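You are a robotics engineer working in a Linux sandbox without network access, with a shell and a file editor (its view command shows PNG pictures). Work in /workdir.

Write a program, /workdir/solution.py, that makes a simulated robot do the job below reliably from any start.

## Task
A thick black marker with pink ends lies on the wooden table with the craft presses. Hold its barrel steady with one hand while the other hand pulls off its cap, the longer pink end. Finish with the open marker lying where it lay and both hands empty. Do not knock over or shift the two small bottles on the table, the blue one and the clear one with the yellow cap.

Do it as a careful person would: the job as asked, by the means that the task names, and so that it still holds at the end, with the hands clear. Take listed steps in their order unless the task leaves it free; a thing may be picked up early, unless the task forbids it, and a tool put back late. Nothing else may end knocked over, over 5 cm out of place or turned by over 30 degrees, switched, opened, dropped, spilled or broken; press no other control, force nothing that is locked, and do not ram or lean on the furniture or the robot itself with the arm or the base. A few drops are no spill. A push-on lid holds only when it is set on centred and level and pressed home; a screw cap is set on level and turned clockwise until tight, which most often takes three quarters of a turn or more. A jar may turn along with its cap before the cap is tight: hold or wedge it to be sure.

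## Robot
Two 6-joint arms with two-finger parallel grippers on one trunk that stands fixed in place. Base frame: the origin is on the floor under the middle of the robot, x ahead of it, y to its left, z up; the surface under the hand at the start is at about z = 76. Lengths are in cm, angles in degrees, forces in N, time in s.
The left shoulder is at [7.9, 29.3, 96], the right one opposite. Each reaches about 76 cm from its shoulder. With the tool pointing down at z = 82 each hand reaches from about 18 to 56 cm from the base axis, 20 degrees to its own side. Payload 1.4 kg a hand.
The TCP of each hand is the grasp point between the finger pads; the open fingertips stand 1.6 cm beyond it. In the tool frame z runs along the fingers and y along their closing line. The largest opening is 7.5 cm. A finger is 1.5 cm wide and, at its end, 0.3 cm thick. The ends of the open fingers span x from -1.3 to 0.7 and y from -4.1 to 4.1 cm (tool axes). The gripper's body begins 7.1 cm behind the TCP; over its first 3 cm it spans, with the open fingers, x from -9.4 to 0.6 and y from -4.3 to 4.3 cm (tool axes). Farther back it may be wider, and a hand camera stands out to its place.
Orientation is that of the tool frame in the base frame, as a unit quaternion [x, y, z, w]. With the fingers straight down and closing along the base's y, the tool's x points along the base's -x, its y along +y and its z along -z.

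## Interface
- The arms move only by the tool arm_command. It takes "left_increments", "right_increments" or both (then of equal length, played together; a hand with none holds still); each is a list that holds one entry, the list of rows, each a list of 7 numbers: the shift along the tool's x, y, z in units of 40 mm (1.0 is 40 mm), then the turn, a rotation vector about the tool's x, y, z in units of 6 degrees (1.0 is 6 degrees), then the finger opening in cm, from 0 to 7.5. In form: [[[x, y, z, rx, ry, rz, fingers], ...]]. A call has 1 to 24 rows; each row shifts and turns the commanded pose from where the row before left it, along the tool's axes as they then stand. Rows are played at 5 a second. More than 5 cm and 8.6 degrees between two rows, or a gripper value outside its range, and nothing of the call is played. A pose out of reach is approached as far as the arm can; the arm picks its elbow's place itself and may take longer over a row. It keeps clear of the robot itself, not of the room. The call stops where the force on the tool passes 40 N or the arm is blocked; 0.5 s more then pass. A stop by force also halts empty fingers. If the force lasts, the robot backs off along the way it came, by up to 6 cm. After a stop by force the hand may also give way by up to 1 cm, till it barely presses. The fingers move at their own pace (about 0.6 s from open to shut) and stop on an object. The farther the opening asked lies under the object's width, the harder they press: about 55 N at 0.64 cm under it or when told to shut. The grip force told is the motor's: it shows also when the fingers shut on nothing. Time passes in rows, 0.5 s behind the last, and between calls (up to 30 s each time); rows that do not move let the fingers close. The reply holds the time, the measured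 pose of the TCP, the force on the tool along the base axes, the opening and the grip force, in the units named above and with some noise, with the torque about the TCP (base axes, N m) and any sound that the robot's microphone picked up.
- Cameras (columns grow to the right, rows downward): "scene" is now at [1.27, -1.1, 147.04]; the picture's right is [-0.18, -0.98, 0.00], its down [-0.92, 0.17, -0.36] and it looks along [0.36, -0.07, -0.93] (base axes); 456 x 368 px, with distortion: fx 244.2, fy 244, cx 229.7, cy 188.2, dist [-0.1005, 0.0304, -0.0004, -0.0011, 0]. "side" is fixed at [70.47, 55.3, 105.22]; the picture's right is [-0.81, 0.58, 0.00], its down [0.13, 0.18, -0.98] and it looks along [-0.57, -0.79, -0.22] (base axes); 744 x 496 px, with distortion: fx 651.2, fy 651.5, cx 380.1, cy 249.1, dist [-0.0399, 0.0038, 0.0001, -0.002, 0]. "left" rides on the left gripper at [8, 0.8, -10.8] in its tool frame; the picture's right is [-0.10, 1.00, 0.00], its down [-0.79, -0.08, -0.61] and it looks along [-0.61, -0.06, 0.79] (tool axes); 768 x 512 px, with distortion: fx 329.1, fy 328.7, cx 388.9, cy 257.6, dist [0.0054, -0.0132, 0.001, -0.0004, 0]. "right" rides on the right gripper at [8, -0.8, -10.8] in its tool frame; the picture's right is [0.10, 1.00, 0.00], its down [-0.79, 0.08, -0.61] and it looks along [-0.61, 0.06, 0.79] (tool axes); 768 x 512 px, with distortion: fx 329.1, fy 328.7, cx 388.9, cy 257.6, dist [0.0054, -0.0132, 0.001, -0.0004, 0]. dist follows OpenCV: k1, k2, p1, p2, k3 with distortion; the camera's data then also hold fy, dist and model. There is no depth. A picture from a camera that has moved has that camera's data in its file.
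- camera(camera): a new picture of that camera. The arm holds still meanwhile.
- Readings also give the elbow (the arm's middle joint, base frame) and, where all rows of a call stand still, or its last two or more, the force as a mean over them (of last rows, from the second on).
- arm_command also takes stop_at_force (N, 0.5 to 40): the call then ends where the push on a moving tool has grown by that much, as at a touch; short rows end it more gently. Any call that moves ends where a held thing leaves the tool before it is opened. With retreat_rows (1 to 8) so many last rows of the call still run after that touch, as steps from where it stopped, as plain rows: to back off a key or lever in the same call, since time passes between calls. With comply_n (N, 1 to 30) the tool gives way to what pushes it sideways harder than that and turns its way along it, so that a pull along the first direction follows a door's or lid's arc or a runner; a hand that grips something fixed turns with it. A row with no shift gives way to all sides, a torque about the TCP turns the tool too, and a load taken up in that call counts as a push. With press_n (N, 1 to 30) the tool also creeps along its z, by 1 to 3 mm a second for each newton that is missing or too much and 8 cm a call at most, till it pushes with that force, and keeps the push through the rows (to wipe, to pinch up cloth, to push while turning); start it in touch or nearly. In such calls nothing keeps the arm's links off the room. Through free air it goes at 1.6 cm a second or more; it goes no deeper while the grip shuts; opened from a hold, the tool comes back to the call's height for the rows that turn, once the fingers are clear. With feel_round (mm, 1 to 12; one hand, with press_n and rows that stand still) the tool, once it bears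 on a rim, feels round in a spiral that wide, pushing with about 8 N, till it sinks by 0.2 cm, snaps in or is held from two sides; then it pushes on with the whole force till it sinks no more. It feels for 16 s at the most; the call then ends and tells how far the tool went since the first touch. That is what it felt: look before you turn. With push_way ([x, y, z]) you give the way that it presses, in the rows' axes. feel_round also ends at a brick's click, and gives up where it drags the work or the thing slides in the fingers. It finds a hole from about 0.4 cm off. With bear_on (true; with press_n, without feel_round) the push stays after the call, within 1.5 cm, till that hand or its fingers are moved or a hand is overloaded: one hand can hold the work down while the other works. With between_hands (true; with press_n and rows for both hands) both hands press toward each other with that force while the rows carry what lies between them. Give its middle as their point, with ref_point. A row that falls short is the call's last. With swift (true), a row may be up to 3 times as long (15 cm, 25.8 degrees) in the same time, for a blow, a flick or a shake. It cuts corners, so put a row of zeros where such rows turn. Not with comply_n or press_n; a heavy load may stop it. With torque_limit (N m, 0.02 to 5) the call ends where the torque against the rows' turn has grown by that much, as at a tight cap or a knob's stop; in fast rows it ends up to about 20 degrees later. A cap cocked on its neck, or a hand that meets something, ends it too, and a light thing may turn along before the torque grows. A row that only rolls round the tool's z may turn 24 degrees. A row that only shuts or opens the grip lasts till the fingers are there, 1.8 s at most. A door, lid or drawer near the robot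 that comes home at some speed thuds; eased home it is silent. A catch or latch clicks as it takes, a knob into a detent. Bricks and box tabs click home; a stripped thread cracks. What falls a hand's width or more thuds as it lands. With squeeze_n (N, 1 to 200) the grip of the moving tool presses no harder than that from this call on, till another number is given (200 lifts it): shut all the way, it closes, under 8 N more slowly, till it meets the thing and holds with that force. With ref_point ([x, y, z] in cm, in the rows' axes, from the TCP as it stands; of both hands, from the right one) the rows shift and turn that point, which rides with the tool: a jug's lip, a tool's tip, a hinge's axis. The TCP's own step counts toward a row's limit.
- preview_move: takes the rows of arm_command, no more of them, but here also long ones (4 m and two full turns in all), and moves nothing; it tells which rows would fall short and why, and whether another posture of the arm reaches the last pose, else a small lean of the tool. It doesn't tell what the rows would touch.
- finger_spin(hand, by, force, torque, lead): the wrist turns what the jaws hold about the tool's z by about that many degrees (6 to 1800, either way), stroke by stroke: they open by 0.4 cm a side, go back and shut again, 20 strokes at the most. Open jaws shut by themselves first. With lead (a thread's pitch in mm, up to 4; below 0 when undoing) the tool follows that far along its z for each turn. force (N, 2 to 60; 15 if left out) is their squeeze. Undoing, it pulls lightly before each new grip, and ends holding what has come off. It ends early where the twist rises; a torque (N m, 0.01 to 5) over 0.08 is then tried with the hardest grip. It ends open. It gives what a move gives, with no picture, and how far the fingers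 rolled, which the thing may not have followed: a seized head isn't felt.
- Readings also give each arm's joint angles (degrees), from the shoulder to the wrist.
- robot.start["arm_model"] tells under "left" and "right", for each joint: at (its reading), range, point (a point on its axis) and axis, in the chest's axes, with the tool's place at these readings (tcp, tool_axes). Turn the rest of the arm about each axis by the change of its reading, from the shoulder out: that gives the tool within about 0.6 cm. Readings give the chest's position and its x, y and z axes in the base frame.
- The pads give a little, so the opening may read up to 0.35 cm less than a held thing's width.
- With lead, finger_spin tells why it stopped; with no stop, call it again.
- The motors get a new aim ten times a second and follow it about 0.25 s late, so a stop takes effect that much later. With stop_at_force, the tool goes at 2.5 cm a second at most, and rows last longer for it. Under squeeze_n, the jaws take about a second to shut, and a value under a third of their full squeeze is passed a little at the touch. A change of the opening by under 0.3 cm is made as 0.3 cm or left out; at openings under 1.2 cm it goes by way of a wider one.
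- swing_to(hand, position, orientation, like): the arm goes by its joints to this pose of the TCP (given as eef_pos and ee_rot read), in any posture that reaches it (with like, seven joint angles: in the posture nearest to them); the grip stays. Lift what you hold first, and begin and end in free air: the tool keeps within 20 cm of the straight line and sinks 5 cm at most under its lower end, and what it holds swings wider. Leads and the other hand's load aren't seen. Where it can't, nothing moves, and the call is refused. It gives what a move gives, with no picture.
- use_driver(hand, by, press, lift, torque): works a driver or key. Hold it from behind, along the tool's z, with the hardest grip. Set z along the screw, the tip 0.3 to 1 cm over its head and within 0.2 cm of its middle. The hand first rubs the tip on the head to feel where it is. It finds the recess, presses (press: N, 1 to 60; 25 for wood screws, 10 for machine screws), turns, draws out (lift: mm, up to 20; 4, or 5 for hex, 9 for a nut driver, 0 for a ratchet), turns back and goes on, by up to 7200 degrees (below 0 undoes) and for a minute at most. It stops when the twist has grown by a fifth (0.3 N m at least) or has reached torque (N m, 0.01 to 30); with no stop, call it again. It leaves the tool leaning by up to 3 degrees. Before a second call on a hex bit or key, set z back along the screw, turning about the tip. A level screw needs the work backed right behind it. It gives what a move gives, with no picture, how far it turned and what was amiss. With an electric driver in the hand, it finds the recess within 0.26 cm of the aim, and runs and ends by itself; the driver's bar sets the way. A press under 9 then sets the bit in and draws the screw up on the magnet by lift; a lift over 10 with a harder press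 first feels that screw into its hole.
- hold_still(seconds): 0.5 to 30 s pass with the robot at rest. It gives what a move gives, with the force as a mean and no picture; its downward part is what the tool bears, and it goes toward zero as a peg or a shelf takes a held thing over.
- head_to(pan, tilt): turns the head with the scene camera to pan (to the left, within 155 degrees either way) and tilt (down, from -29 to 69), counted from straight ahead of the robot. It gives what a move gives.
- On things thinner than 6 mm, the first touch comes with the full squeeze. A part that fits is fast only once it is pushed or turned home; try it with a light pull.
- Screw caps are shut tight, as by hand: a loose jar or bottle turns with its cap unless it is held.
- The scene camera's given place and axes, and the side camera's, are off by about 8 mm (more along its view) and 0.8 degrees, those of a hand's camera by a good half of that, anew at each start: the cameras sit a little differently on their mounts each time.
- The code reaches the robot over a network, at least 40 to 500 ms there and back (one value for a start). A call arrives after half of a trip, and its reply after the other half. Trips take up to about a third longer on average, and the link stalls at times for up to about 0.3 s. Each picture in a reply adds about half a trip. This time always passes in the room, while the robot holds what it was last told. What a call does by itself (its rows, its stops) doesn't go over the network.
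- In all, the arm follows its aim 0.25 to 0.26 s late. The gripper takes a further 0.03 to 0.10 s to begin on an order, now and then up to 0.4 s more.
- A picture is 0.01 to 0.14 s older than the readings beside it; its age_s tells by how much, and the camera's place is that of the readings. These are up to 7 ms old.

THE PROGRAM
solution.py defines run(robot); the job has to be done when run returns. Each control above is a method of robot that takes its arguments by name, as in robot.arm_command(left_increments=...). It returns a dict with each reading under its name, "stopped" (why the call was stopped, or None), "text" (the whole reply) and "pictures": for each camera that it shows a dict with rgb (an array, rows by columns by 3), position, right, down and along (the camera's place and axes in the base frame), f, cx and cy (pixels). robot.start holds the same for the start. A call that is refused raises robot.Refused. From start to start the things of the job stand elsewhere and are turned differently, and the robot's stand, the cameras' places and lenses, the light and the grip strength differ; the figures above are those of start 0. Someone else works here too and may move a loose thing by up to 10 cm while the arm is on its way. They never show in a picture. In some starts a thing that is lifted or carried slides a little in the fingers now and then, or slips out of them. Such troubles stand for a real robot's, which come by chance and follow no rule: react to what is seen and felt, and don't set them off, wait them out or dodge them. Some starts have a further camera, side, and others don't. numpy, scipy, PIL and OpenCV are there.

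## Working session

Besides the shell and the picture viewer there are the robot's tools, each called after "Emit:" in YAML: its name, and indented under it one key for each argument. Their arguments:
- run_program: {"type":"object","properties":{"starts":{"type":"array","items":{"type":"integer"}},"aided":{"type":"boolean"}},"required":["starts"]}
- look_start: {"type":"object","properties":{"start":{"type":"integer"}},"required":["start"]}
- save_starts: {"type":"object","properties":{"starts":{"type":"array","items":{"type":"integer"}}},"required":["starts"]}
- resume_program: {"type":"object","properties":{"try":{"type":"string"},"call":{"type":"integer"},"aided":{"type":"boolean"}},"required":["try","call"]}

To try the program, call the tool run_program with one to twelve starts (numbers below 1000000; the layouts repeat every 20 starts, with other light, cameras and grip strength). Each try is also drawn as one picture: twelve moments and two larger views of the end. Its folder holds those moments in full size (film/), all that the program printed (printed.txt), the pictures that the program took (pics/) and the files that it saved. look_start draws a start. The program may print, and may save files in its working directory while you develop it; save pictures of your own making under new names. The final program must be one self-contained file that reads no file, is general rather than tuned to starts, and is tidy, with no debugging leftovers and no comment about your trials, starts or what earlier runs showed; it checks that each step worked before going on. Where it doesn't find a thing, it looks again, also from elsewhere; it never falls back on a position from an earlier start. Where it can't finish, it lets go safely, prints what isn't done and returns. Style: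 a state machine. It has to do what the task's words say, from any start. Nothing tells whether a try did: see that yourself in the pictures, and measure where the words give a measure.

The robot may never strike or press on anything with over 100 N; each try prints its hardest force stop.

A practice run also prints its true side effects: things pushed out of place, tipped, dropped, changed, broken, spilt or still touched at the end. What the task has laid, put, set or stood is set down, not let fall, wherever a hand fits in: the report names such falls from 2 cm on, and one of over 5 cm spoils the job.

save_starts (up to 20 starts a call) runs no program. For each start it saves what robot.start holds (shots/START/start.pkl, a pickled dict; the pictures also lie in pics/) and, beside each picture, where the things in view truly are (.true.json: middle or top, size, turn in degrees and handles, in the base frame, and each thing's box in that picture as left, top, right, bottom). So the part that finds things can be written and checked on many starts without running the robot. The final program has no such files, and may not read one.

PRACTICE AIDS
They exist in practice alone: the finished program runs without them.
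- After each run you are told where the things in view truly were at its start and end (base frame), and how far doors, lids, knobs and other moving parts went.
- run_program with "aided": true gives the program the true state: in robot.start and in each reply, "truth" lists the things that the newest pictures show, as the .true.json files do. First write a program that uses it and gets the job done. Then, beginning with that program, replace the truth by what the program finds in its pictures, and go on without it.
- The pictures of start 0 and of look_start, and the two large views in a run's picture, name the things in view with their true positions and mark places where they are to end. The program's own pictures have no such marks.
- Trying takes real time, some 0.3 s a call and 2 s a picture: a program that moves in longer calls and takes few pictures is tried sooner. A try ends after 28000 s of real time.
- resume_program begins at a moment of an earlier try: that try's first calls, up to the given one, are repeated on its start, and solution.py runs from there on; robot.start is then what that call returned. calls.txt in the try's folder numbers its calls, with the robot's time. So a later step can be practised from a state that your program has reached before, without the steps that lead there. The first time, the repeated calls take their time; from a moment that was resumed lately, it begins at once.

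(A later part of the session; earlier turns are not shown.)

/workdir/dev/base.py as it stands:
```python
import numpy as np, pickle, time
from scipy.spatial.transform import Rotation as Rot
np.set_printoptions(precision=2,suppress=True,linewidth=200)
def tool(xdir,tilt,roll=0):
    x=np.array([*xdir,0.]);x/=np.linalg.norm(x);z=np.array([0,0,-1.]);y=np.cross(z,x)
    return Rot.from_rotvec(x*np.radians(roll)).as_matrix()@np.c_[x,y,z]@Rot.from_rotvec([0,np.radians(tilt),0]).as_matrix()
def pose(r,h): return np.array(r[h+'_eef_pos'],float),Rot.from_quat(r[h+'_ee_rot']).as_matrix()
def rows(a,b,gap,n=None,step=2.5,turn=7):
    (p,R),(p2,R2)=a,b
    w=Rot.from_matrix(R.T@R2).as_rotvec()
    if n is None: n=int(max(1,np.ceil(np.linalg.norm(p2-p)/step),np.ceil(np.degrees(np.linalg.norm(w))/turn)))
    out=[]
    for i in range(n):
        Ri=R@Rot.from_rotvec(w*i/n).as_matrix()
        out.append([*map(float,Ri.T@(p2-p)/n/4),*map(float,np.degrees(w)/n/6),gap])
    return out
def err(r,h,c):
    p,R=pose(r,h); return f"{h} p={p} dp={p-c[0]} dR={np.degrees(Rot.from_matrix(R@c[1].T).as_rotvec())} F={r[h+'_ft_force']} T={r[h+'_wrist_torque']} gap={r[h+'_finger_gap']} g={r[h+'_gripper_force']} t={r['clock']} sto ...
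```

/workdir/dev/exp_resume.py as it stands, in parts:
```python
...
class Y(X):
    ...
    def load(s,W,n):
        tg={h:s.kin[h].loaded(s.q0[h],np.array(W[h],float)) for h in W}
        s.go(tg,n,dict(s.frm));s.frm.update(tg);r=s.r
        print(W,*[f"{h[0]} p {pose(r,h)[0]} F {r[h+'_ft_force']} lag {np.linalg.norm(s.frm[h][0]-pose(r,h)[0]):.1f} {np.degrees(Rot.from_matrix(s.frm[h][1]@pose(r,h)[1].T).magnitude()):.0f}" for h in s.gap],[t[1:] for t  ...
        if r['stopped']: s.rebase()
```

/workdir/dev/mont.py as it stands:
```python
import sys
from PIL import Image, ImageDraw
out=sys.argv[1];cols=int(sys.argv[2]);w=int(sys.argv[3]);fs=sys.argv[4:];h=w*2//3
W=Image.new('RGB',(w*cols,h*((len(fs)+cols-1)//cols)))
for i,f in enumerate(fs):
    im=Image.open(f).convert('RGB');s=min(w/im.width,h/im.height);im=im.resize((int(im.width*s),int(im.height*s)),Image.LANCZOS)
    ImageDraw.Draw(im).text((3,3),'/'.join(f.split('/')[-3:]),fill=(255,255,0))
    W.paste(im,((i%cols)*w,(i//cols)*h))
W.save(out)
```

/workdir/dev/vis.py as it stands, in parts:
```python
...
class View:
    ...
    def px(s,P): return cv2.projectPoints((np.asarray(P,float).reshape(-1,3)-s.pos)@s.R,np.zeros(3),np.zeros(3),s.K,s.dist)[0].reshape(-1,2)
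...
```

```bash
cd /workdir; cat runs/009_start1/dev.txt; grep -h "look\|fail" runs/009_start*/dev.txt | cut -c1-150; ls runs/009_start1/pics; python3 dev/mont.py /tmp/m.png 3 600 runs/009_start{1,2,4,6,8,10}/pics/003_scene.png
```

```text
start {'art marker': ([33.0, 1.1], 180.0), 'ink refill bottle': ([36.2, -21.5], 93.0), 'sample bottle': ([39.0, 20.0], 180.0)}
park t 3.9  []
     left [31.78 49.89 96.53] z [-0.    0.01 -1.  ] F [-5.8, -3.2, -2.9] T [0.06, 0.0, 0.07] gap 7.5 0.0
     right [ 31.89 -49.8   96.61] z [-0.01 -0.   -1.  ] F [-5.3, 4.3, -2.6] T [-0.1, 0.0, -0.06] gap 7.5 0.0
dict_keys(['stopped', 'text', 'clock', 'left_eef_pos', 'left_ee_rot', 'left_ft_force', 'left_wrist_torque', 'left_finger_gap', 'left_gripper_force', 'left_joint angles', 'left_elbow', 'right_eef_pos', 'right_ee_rot', 'right_ft_force', 'right_wrist_torque', 'right_finger_gap', 'right_gripper_force', 'right_joint angles', 'right_elbow', 'chest position', 'chest axes', 'head pan, tilt', 'truth', 'pictures']) []
survey {'art marker': ([33.0, 1.1], 180.0), 'ink refill bottle': ([36.2, -21.5], 93.0), 'sample bottle': ([39.0, 20.0], 180.0)}
high t 10.4  []
     left [32.96 12.38 96.99] z [-0.   -0.65 -0.76] F [-5.0, 1.3, -1.8] T [0.09, 0.05, 0.04] gap 4.51 0.1
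     right [32.72 -7.93 96.65] z [ 0.01  0.64 -0.77] F [-2.4, -1.8, -0.5] T [-0.03, 0.06, -0.04] gap 4.51 0.0
{'art marker': ([33.0, 1.1], 180.0), 'ink refill bottle': ([36.2, -21.5], 93.0), 'sample bottle': ([39.0, 20.0], 180.0)}
hover t 12.0  []
     left [33.55  9.39 88.3 ] z [ 0.   -0.66 -0.75] F [-0.2, 0.9, 1.7] T [0.0, 0.04, -0.05] gap 4.51 0.0
     right [33.52 -4.9  88.21] z [-0.    0.66 -0.75] F [0.1, -0.4, 2.6] T [-0.01, 0.1, 0.03] gap 4.51 0.1
{'art marker': ([33.0, 1.1], 180.0), 'ink refill bottle': ([36.2, -21.5], 93.0), 'sample bottle': ([39.0, 20.0], 180.0)}
look left o [32.82 -5.14 77.75] d [ 0.6  -0.22] rms 0.25 err [-0.6  -2.78 -9.9 ] [0.79 0.92 0.27] [('ker', [33.0, 1.1, 77.0], 180.0, 90)]
look right o [33.16  2.89 77.18] d [38.76 27.89] rms 4.02 err [ -0.52   2.5  -10.57] [-1.05  0.66 -0.88] [('ker', [33.0, 1.1, 77.0], 180.0, 90)]
hover {'art marker': ([33.0, 1.1], 180.0), 'ink refill bottle': ([36.2, -21.5], 93.0), 'sample bottle': ([39.0, 20.0], 180.0)}
{'art marker': ([33.0, 1.1], 180.0), 'ink refill bottle': ([36.2, -21.5], 93.0), 'sample bottle': ([39.0, 20.0], 180.0)}
look left o [32.82 -5.14 77.75] d [ 0.6  -0.22] rms 0.25 err [-0.6  -2.78 -9.9 ] [0.79 0.92 0.27] [('ker', [33.0, 1.1, 77.0], 180.0, 90)]
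look right o [33.16  2.89 77.18] d [38.76 27.89] rms 4.02 err [ -0.52   2.5  -10.57] [-1.05  0.66 -0.88] [('ker', [33.0, 1.1, 77.0], 180.0, 90)]
look left o [37.33 -4.28 76.86] d [0.88 0.88] rms 0.28 err [ -0.93  -2.06 -10.14] [ 1.53  0.69 -0.62] [('ker', [38.0, 1.1, 77.0], 180.0, 90)]
look right o [37.09  2.37 77.44] d [42.23 25.67] rms 3.91 err [ -0.5    2.76 -10.75] [-0.97  0.78 -0.49] [('ker', [38.0, 1.1, 77.0], 180.0, 90)]
look left o [32.48 -5.09 77.67] d [-0.82 -0.63] rms 0.20 err [ -1.21  -2.77 -10.12] [0.26 1.17 1.16] [('ker', [33.0, 1.1, 77.0], 180.0, 90)]
look right o [32.62  3.   78.99] d [42.99 26.87] rms 4.04 err [ -0.46   2.36 -10.73] [-1.15  0.91 -0.36] [('ker', [33.0, 1.1, 77.0], 180.0, 90)]
look left o [33.1  -5.49 78.32] d [-1.5  -1.41] rms 0.26 err [-0.86 -3.1  -9.6 ] [-0.53  1.07  2.05] [('ker', [33.0, 1.1, 77.0], 180.0, 90)]
look right o [33.04 -3.4  77.9 ] d [0.73 2.57] rms 0.33 err [-0.37  4.02 -9.66] [ 1.61  0.9  -1.51] [('ker', [33.0, 1.1, 77.0], 180.0, 90)]
look left o [37.77 -9.91 77.37] d [1.92 0.28] rms 0.25 err [ -0.22  -2.54 -10.09] [ 1.29  0.48 -1.24] [('ker', [38.0, -3.9, 77.0], 180.0, 90)]
look right o [ 37.76 -10.01  77.01] d [ 0.68 -0.54] rms 0.34 err [ -0.62   2.47 -10.68] [-1.35  1.2  -1.37] [('ker', [38.0, -3.9, 77.0], 180.0, 90)]
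look left o [32.43 -4.61 77.07] d [-0.21  0.42] rms 0.24 err [ -0.82  -2.2  -10.39] [1.31 0.65 0.58] [('ker', [33.0, 1.1, 77.0], 180.0, 90)]
look right o [33.12 -4.65 77.14] d [-1.38 -0.62] rms 0.34 err [ -0.37   2.87 -10.76] [-1.78  0.88  1.02] [('ker', [33.0, 1.1, 77.0], 180.0, 90)]
look left o [33.03 -4.87 77.44] d [-0.45  1.15] rms 0.31 err [-0.48 -2.45 -9.65] [1.86 0.83 0.85] [('ker', [33.0, 1.1, 77.0], 180.0, 90)]
look right o [32.94 -4.12 77.77] d [0.19 1.88] rms 0.31 err [-0.44  3.34 -9.76] [ 0.48  0.71 -0.7 ] [('ker', [33.0, 1.1, 77.0], 180.0, 90)]
look left o [32.2  -3.8  76.25] d [2.48 2.53] rms 0.31 err [ -0.72  -1.61 -10.65] [ 3.44  0.41 -2.05] [('ker', [33.0, 1.1, 77.0], 180.0, 90)]
look right o [33.   -3.62 77.87] d [-0.78  2.77] rms 0.30 err [-0.48  3.64 -9.55] [1.76 0.9  0.08] [('ker', [33.0, 1.1, 77.0], 180.0, 90)]
000_left.json
000_left.png
000_right.json
000_right.png
000_scene.json
000_scene.png
000_side.json
000_side.png
004_scene.json
004_scene.png
005_left.json
005_left.png
006_right.json
006_right.png
010_left.json
010_left.png
011_right.json
011_right.png
012_scene.json
012_scene.pngTraceback (most recent call last):
  File "/workdir/dev/mont.py", line 6, in <module>
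    im=Image.open(f).convert('RGB');s=min(w/im.width,h/im.height);im=im.resize((int(im.width*s),int(im.height*s)),Image.LANCZOS)
       ~~~~~~~~~~^^^
    fp = builtins.open(filename, "rb")
FileNotFoundError: [Errno 2] No such file or directory: 'runs/009_start1/pics/003_scene.png'
```

View /tmp/m.png

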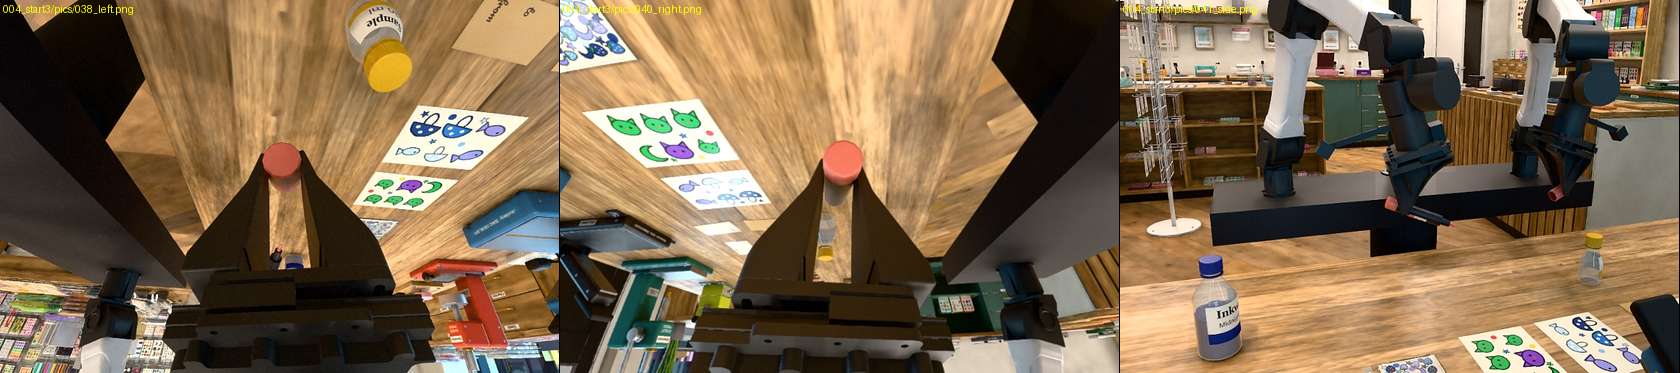

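```bash
cd /workdir; python3 dev/mont.py /tmp/m.png 3 600 runs/009_start{1,2,4,6,8,10}/pics/004_scene.png;  python3 dev/mont.py /tmp/m2.png 3 600 runs/009_start{1,6}/pics/01{0_left,1_right,2_scene}.png
```

```text
Traceback (most recent call last):
  File "/workdir/dev/mont.py", line 6, in <module>
    im=Image.open(f).convert('RGB');s=min(w/im.width,h/im.height);im=im.resize((int(im.width*s),int(im.height*s)),Image.LANCZOS)
       ~~~~~~~~~~^^^
FileNotFoundError: [Errno 2] No such file or directory: 'runs/009_start8/pics/004_scene.png'
```

View /tmp/m.png

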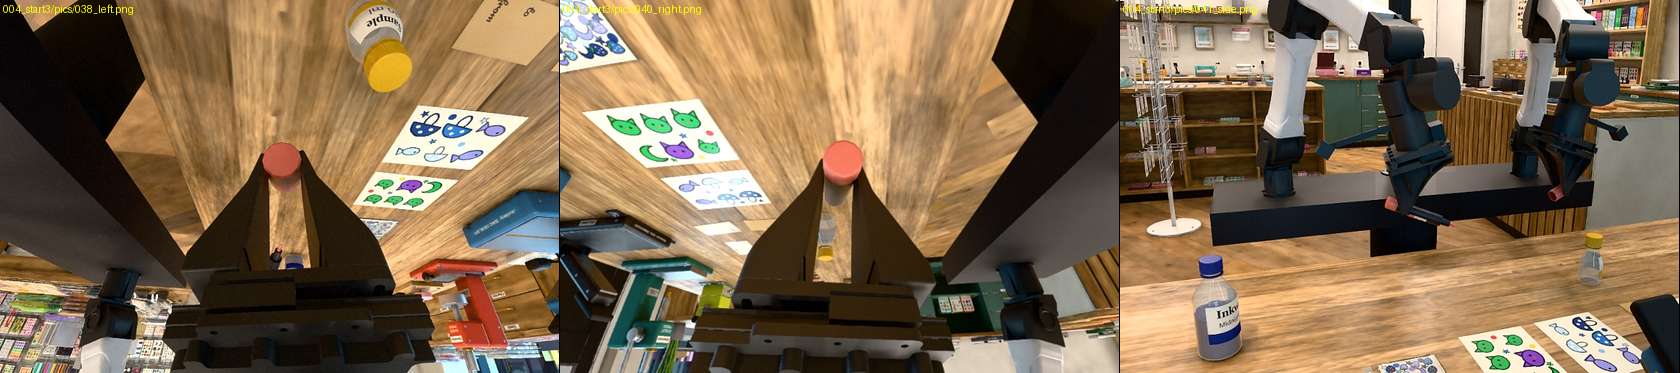

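View /tmp/m2.png

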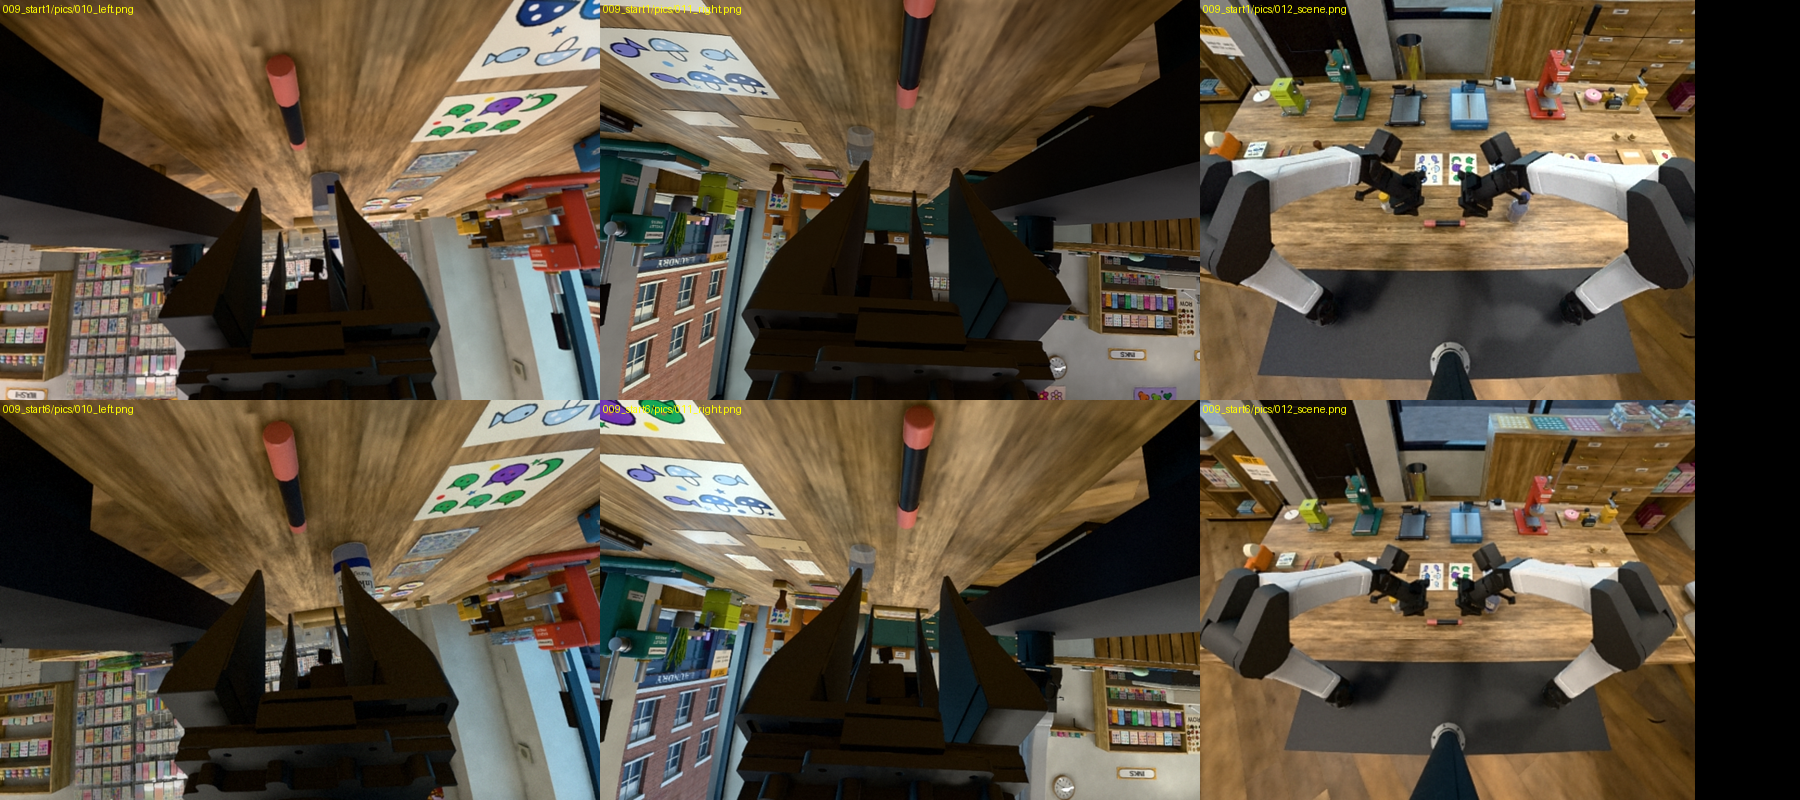

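```bash
cd /workdir; python3 dev/mont.py /tmp/m.png 3 640 $(for s in 1 2 4 6 8 10; do ls runs/009_start$s/pics/00[34]_scene.png; done)
```

```text
(no output)
```

View /tmp/m.png

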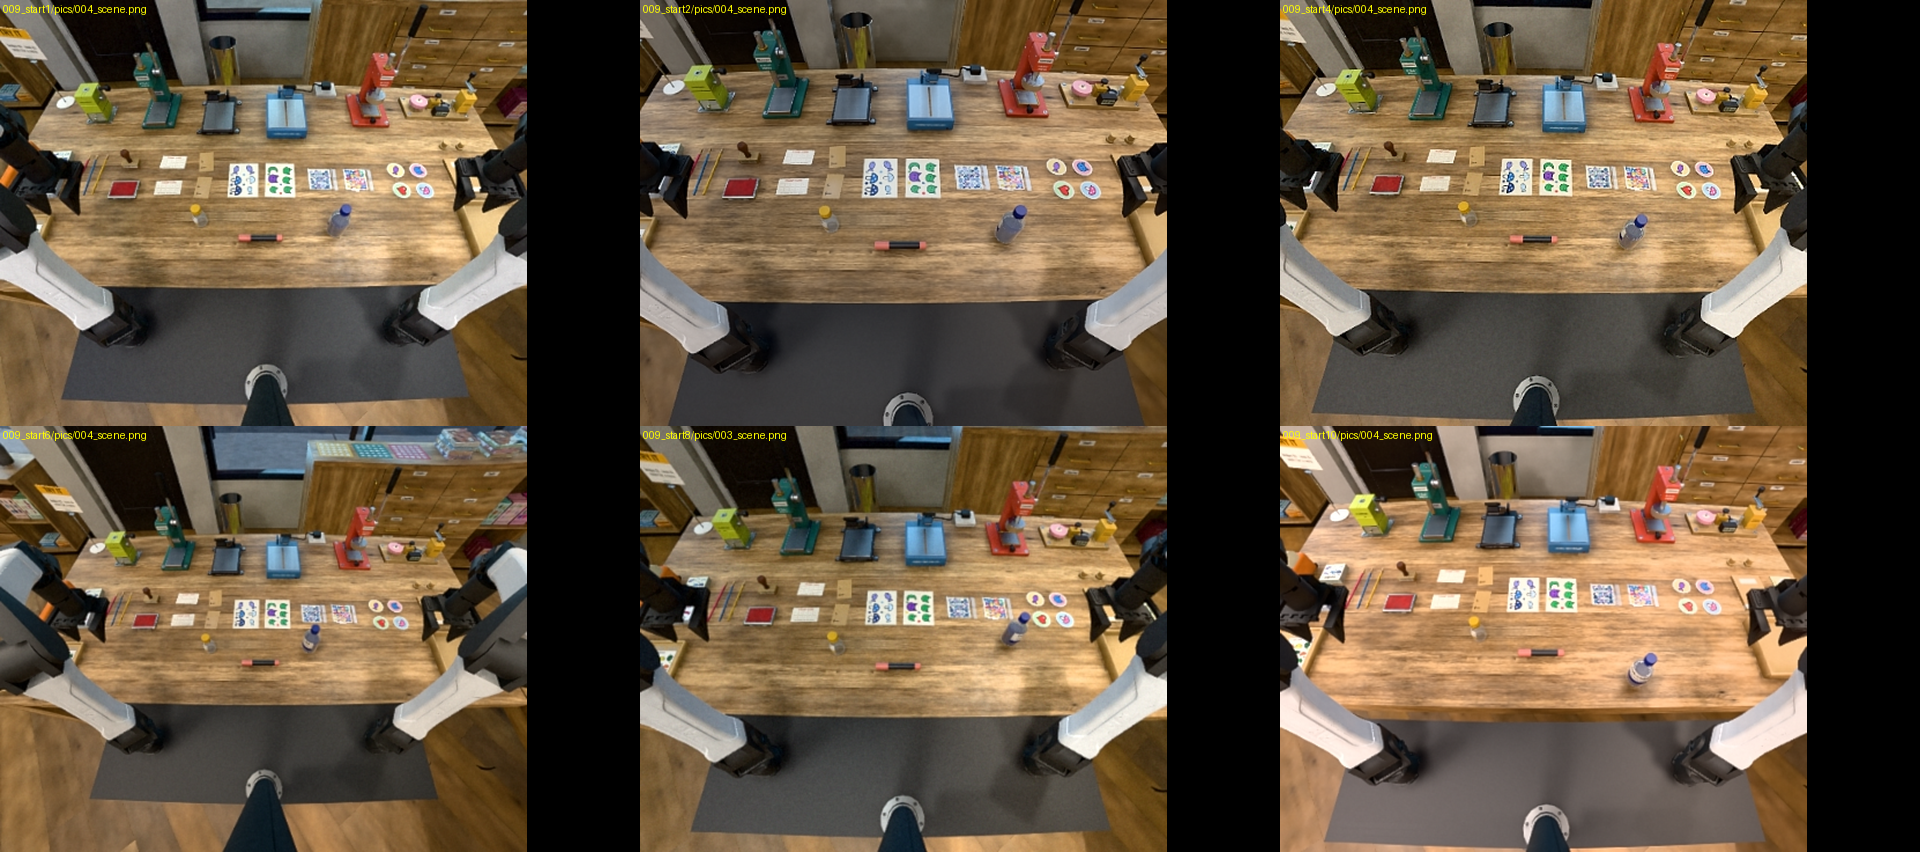

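```bash
cd /workdir; cat > dev/data.py <<'EOF'
import pickle,gzip,glob,json,numpy as np
def surveys():
    out=[]
    for f in sorted(glob.glob('runs/009_start*/log.pkl.gz')):
        L=pickle.load(gzip.open(f))
        r=[r for n,kw,r in L if n=='camera' and kw['camera']=='scene'][0]
        out.append((f.split('/')[1],r['pictures']['scene'],r['truth']))
    return out
def starts(cam='scene'):
    out=[]
    for i in range(20):
        s=pickle.load(open(f'shots/{i}/start.pkl','rb'))
        if cam in s['pictures']: out.append((f'shot{i}',s['pictures'][cam],json.load(open(f'shots/{i}/pics/000_{cam}.true.json'))['things']))
    return out
EOF
cat > dev/u1.py <<'EOF'
import sys;sys.path.insert(0,'dev')
exec(open('dev/base.py').read());exec(open('dev/vis.py').read())
from data import *
crops=[]
for name,p,T in surveys()+starts():
    V=View(p);im=p['rgb'].astype(float)
    g=np.array([[x,y,76] for x in range(25,45) for y in range(-20,20)]);uv=V.px(g).round().astype(int)
    w=np.median(im[uv[:,1],uv[:,0]],0)
    s=f'{name:12s} f {p["f"]:.0f} wood {w}'
    for t in T:
        if t['name']=='lid':
            u,v=V.px(np.array(t['centre'])+[0,0,.4])[0].round().astype(int)
            c=im[v-12:v+13,u-12:u+13]
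            if c.shape[:2]!=(25,25): continue
            q=cv2.GaussianBlur(c,(0,0),1)
            k=(q[...,1]-q[...,2]) if t['centre'][2]<86 else (q[...,2]-q[...,1])
            i=np.unravel_index(k.argmax(),k.shape);s+=f'  {"Y" if t["centre"][2]<86 else "B"} {q[i].round()}'
            if name[0]=='0': crops.append(cv2.resize(p['rgb'][v-16:v+34,u-25:u+25],None,fx=4,fy=4,interpolation=cv2.INTER_NEAREST))
    print(s)
from PIL import Image
Image.fromarray(np.vstack([np.hstack(crops[:8]),np.hstack(crops[8:16])])).save('/tmp/m.png')
EOF
python3 dev/u1.py
```

```text
009_start1   f 224 wood [170. 136.  93.]  B [ 90. 104. 175.]  Y [225. 179.  45.]
009_start10  f 238 wood [210. 156. 106.]  B [114. 116. 184.]  Y [254. 193.  52.]
009_start2   f 261 wood [153. 123.  90.]  B [ 89.  95. 156.]  Y [192. 152.  45.]
009_start4   f 240 wood [173.  135.5  89. ]  B [ 31.  41. 100.]  Y [222. 174.  40.]
009_start5   f 260 wood [148. 128.  90.]  B [ 81. 100. 174.]
009_start6   f 192 wood [159. 122.  82.]  Y [215. 165.  46.]  B [ 44.  57. 122.]
009_start7   f 206 wood [178. 149. 112.]  B [101. 112. 185.]  Y [223. 185.  60.]
009_start8   f 225 wood [166. 132.  88.]  B [ 87.  93. 159.]  Y [206. 164.  35.]
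shot0        f 244 wood [154. 118.  73.]  Y [183. 141.  25.]  B [ 81.  89. 150.]
shot1        f 224 wood [154.5 125.   84. ]  B [ 50.  55. 105.]  Y [221. 175.  43.]
shot2        f 261 wood [139. 112.  81.]  Y [170. 142.  65.]  B [ 88.  91. 106.]
shot3        f 238 wood [172.  134.   88.5]  Y [205. 160.  39.]  B [ 92.  98. 163.]
shot4        f 240 wood [154.5 120.   76. ]  B [ 41.  47. 104.]  Y [218. 168.  38.]
shot5        f 260 wood [136. 116.  80.]  B [5. 6. 7.]  Y [17. 13.  7.]
shot6        f 192 wood [142. 109.  71.]  B [33. 37. 71.]  Y [203. 159.  55.]
shot7        f 206 wood [165. 139. 103.]  Y [186. 156.  38.]  B [ 85.  93. 161.]
shot8        f 225 wood [149. 117.  75.]  Y [192. 153.  31.]  B [ 88.  93. 156.]
shot9        f 238 wood [123.   95.5  58. ]  Y [160. 125.  15.]  B [76. 75. 90.]
shot10       f 238 wood [189. 140.  95.]  B [ 46.  46. 101.]  Y [202. 148.  95.]
shot11       f 212 wood [146. 114.  71.]  Y [188. 147.  27.]  B [ 90.  99. 147.]
shot12       f 202 wood [180. 135.  84.]  B [106. 104. 141.]  Y [213. 158.  30.]
shot13       f 222 wood [165. 128.  81.]  B [66. 61. 89.]  Y [226. 176.  48.]
shot14       f 243 wood [135. 108.  72.]  Y [155. 126.  24.]  B [ 77.  83. 140.]
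shot15       f 240 wood [143. 114.  77.]  B [ 71.  80. 142.]  Y [202. 162.  45.]
shot16       f 200 wood [156. 121.  78.]  Y [219. 171.  56.]  B [ 87.  91. 141.]
shot17       f 232 wood [148. 111.  68.]  Y [160. 122.  42.]  B [17. 14. 12.]
shot18       f 205 wood [155. 114.  66.]  Y [186. 139.  18.]  B [ 84.  79. 121.]
shot19       f 220 wood [134. 108.  76.]  Y [173. 142.  33.]  B [ 50.  70. 146.]Traceback (most recent call last):
  File "/workdir/dev/u1.py", line 21, in <module>
    Image.fromarray(np.vstack([np.hstack(crops[:8]),np.hstack(crops[8:16])])).save('/tmp/m.png')
                    ~~~~~~~~~^^^^^^^^^^^^^^^^^^^^^^^^^^^^^^^^^^^^^^^^^^^^^^^
    return _nx.concatenate(arrs, 0, dtype=dtype, casting=casting)
           ~~~~~~~~~~~~~~~^^^^^^^^^^^^^^^^^^^^^^^^^^^^^^^^^^^^^^^
ValueError: all the input array dimensions except for the concatenation axis must match exactly, but along dimension 1, the array at index 0 has size 1600 and the array at index 1 has size 1400
```

View /tmp/m.png

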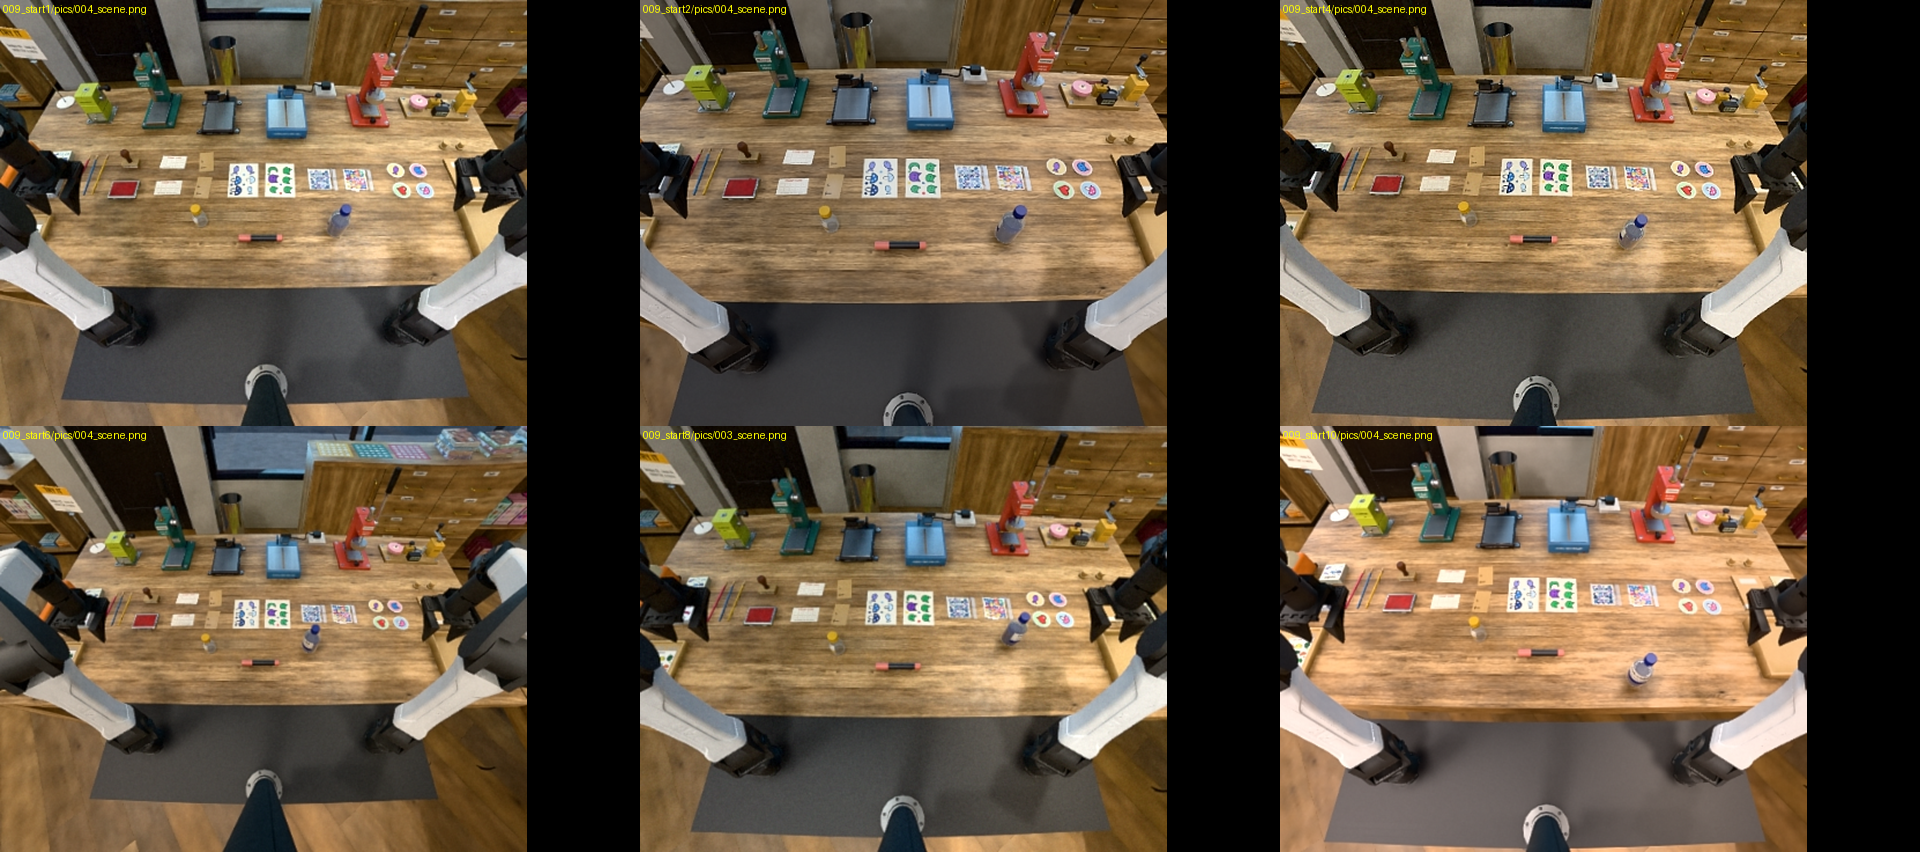

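```bash
cd /workdir; sed -n '/^def run/,$p' runs/005_start3/solution.py | head -40; head -40 runs/005_start3/dev.txt | cut -c1-190; python3 - <<'EOF'
import pickle,gzip
L=pickle.load(gzip.open('runs/009_start1/log.pkl.gz'))
print(L[1][2]['text'][:1500]); print(L[0][2]['pictures']['left'].keys())
EOF
```

```text
def run(robot):
    sys.stdout=open('dev.txt','w')
    x=X(robot);H=('left','right')
    x.go({h:(np.r_[pose(x.r,h)[0][:2],102],pose(x.r,h)[1]) for h in H})
    x.go({h:x.target(h,19,5) for h in H})
    x.go({h:x.target(h,7,1) for h in H})
    x.gap={h:4.5 for h in H}
    for hgt,out in((3,.3),(1.2,0)):
        for h in H: x.look(h)
        x.go({h:x.target(h,hgt,out) for h in H})
    x.go({h:x.target(h,1.2,0) for h in H})
    for h in('right','left'):
        x.shift({h:[0,0,-2.4]},12,stop_at_force=4)
        x.gap[h]=0;x.shift({h:[0,0,0]},2);x.show('grip',[h])
    print(x.truth(x.pic('scene')))
    q={h:x.q(h) for h in H};frm={h:x.kin[h].fk(q[h])[:2] for h in H}
    sep=np.linalg.norm(frm['left'][0]-frm['right'][0])
    def load(W,n):
        tg={h:x.kin[h].loaded(q[h],np.array(W[h],float)) for h in H}
        x.go(tg,n,dict(frm));frm.update(tg)
    load({'left':[0,0,0],'right':[0,0,-20]},6);x.show('press');print(x.truth(x.r))
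    for F in range(4,40,2):
        load({'left':[0,F,0],'right':[0,-F/2,-20]},4);x.show('pull %d'%F);print(x.truth(x.r))
        if 'pop' in x.r['text'] or x.r['stopped']: break
    x.r=robot.hold_still(seconds=1);x.show('still');print(x.truth(x.r))
    for c in('left','right','side'): print(x.truth(x.pic(c)))
    tg={h:pose(x.r,h) for h in H};x.go(tg,8,dict(frm));x.show('relax');print(x.truth(x.r))
    x.gap={h:3 for h in H};x.shift({h:[0,0,0] for h in H},3);x.show('open');print(x.truth(x.r))
    x.shift({h:[0,0,16] for h in H},14)
    for c in('left','right','scene','side'): print(x.truth(x.pic(c)))
    pickle.dump(x.log,open('log.pkl','wb'))
    sys.stdout.close();sys.stdout=sys.__stdout__
look left o [37.83 -4.99 77.49] d [1.32 0.26] rms 0.21 err [ 0.06 -1.18 -6.65] [ 0.87 -0.21 -1.16] [('ker', [38.0, 1.1, 77.0], 180.0, 90)]
look right o [38.19 -4.74 77.27] d [-1.48  0.1 ] rms 0.34 err [-0.33  1.01 -7.27] [-0.62  0.73  0.88] [('ker', [38.0, 1.1, 77.0], 180.0, 90)]
look left o [37.73 -5.03 77.49] d [ 1.39 -0.07] rms 0.25 err [ 0.06 -0.28 -3.1 ] [ 0.02 -0.08 -0.41] [('ker', [38.0, 1.1, 77.0], 180.0, 90)]
look right o [38.11 -4.78 77.21] d [-1.34  0.42] rms 0.33 err [-0.17  0.18 -2.86] [ 0.22 -0.12  0.26] [('ker', [38.0, 1.1, 77.0], 180.0, 90)]
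grip t 19.3  []
     right [37.84 -2.29 78.43] z [-0.02  0.65 -0.76] F [1.4, 1.5, 0.0] T [0.04, -0.06, 0.03] gap 1.79 58.9
grip t 22.9  []
     left [38.1   6.66 78.66] z [-0.02 -0.64 -0.77] F [2.6, 0.0, 0.6] T [-0.05, 0.02, 0.02] gap 1.98 59.2
[('ker', [38.0, 1.1, 77.0], 179.0, 90), ('cap', [38.1, 6.2, 77.0], 179.0, 90)]
press t 25.4  []
     left [38.1   6.67 78.65] z [-0.02 -0.64 -0.77] F [2.3, 0.2, 0.2] T [0.07, 0.05, 0.02] gap 1.98 58.3
     right [37.64 -2.6  78.04] z [-0.02  0.63 -0.78] F [-1.8, -1.0, 19.3] T [0.25, -0.15, 0.04] gap 1.79 59.4
[('ker', [37.9, 1.1, 77.0], 179.0, 90), ('cap', [38.1, 6.2, 77.0], 179.0, 90)]
pull 4 t 27.0  []
     left [38.18  6.96 78.61] z [-0.01 -0.64 -0.77] F [4.6, -4.9, -0.8] T [-0.06, 0.06, -0.01] gap 1.98 59.0
     right [37.64 -2.85 77.92] z [-0.02  0.63 -0.78] F [-0.1, 3.4, 18.2] T [0.06, -0.08, -0.13] gap 1.79 59.1
[('ker', [37.9, 1.1, 77.0], 179.0, 90), ('cap', [38.0, 6.2, 77.0], 179.0, 89)]
pull 6 t 28.6  []
     left [38.15  7.05 78.55] z [-0.01 -0.63 -0.77] F [-0.3, -5.5, -0.5] T [-0.15, 0.01, 0.05] gap 1.98 59.1
     right [37.59 -2.88 77.89] z [-0.02  0.63 -0.78] F [0.1, 3.2, 17.8] T [0.11, -0.1, -0.04] gap 1.79 59.0
[('ker', [37.9, 1.1, 77.0], 179.0, 90), ('cap', [38.0, 6.2, 77.0], 179.0, 89)]
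pull 8 t 30.2  []
     left [38.11  7.11 78.53] z [-0.02 -0.63 -0.77] F [1.5, -7.4, 1.0] T [-0.13, -0.03, 0.03] gap 1.98 59.4
     right [37.59 -2.88 77.88] z [-0.02  0.63 -0.78] F [-0.5, 3.0, 18.8] T [0.16, -0.08, -0.06] gap 1.79 58.9
[('ker', [37.9, 1.1, 77.0], 179.0, 90), ('cap', [38.0, 6.3, 77.0], 179.0, 89)]
pull 10 t 31.8  []
     left [38.08  7.19 78.48] z [-0.02 -0.63 -0.78] F [2.5, -9.1, -0.1] T [-0.17, -0.03, 0.03] gap 1.98 58.6
     right [37.58 -2.94 77.84] z [-0.02  0.63 -0.78] F [-1.7, 5.4, 17.8] T [0.12, -0.18, -0.08] gap 1.79 58.8
[('ker', [37.9, 1.1, 77.0], 179.0, 90), ('cap', [38.0, 6.3, 77.0], 179.0, 89)]
pull 12 t 33.4  []
     left [38.03  7.25 78.47] z [-0.01 -0.63 -0.78] F [2.8, -10.3, -0.2] T [-0.22, 0.01, -0.06] gap 1.98 59.1
     right [37.57 -2.95 77.83] z [-0.03  0.63 -0.78] F [-0.5, 6.2, 17.6] T [0.16, -0.06, -0.09] gap 1.79 58.6
[('ker', [37.9, 1.2, 77.0], 179.0, 90), ('cap', [38.0, 6.3, 77.0], 179.0, 89)]
pull 14 t 35.0  []
     left [38.01  7.32 78.44] z [-0.02 -0.63 -0.78] F [3.1, -11.0, -0.2] T [-0.24, -0.01, -0.02] gap 1.98 58.8
     right [37.58 -2.96 77.81] z [-0.02  0.63 -0.78] F [-0.1, 7.2, 17.0] T [0.05, -0.07, -0.1] gap 1.79 58.9
[('ker', [37.9, 1.2, 77.0], 179.0, 90), ('cap', [38.0, 6.3, 77.0], 179.0, 89)]
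pull 16 t 36.6  []
     left [38.02  7.41 78.44] z [-0.01 -0.62 -0.78] F [1.0, -13.9, 0.0] T [-0.28, -0.06, 0.04] gap 1.98 58.7
     right [37.57 -2.96 77.79] z [-0.03  0.63 -0.78] F [0.3, 9.1, 18.8] T [0.0, 0.0, -0.13] gap 1.79 59.0
clock: 3.9
left_eef_pos: [31.78, 49.89, 96.53]
left_ee_rot: [0.0, 1.0, 0.005, -0.001]
left_ft_force: [-5.8, -3.2, -2.9]
left_wrist_torque: [0.06, 0.0, 0.07]
left_finger_gap: 7.5
left_gripper_force: 0.0
left_joint angles: [-33.1, 19.5, 0.0, 85.1, 75.2, 90.6, -33.1]
left_elbow: [15.0, 35.9, 120.9]
right_eef_pos: [31.89, -49.8, 96.61]
right_ee_rot: [0.001, 1.0, -0.002, -0.003]
right_ft_force: [-5.3, 4.3, -2.6]
right_wrist_torque: [-0.1, 0.0, -0.06]
right_finger_gap: 7.5
right_gripper_force: 0.0
right_joint angles: [-33.0, 20.0, 0.0, 84.2, 75.9, 90.3, -32.9]
right_elbow: [15.21, -36.0, 120.8]
left joints allow a turn about the tool's z of: [80.0, -160.0]
right joints allow a turn about the tool's z of: [160.0, -80.0]
chest position: [-0.02, -0.0, 96.02]
chest axes: [[1.0, 0.0, 0.0], [0.0, 1.0, 0.0], [0.0, 0.0, 1.0]]
head pan, tilt: [-3.1, 67.0]
dict_keys(['position', 'right', 'down', 'along', 'f', 'cx', 'cy', 'fy', 'dist', 'model', 'age_s', 'rgb'])
```

```bash
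cd /workdir; python3 - <<'EOF'
from PIL import Image,ImageDraw
import numpy as np
fs=['runs/009_start10/pics/005_left.png','runs/009_start10/pics/010_left.png','runs/007_start3/pics/040_left.png']
ims=[]
for f in fs:
    a=np.array(Image.open(f).convert('RGB'))[190:512,100:680]
    a=(255*(a/255.)**.55).astype(np.uint8);im=Image.fromarray(a);d=ImageDraw.Draw(im)
    for u in range(100,680,50): d.line([(u-100,0),(u-100,8)],fill='red');d.text((u-98,8),str(u),fill='red')
    for v in range(200,512,50): d.line([(0,v-190),(8,v-190)],fill='red');d.text((10,v-195),str(v),fill='red')
    ims.append(np.array(im))
Image.fromarray(np.hstack(ims)).save('/tmp/g.png')
EOF
```

```text
(no output)
```

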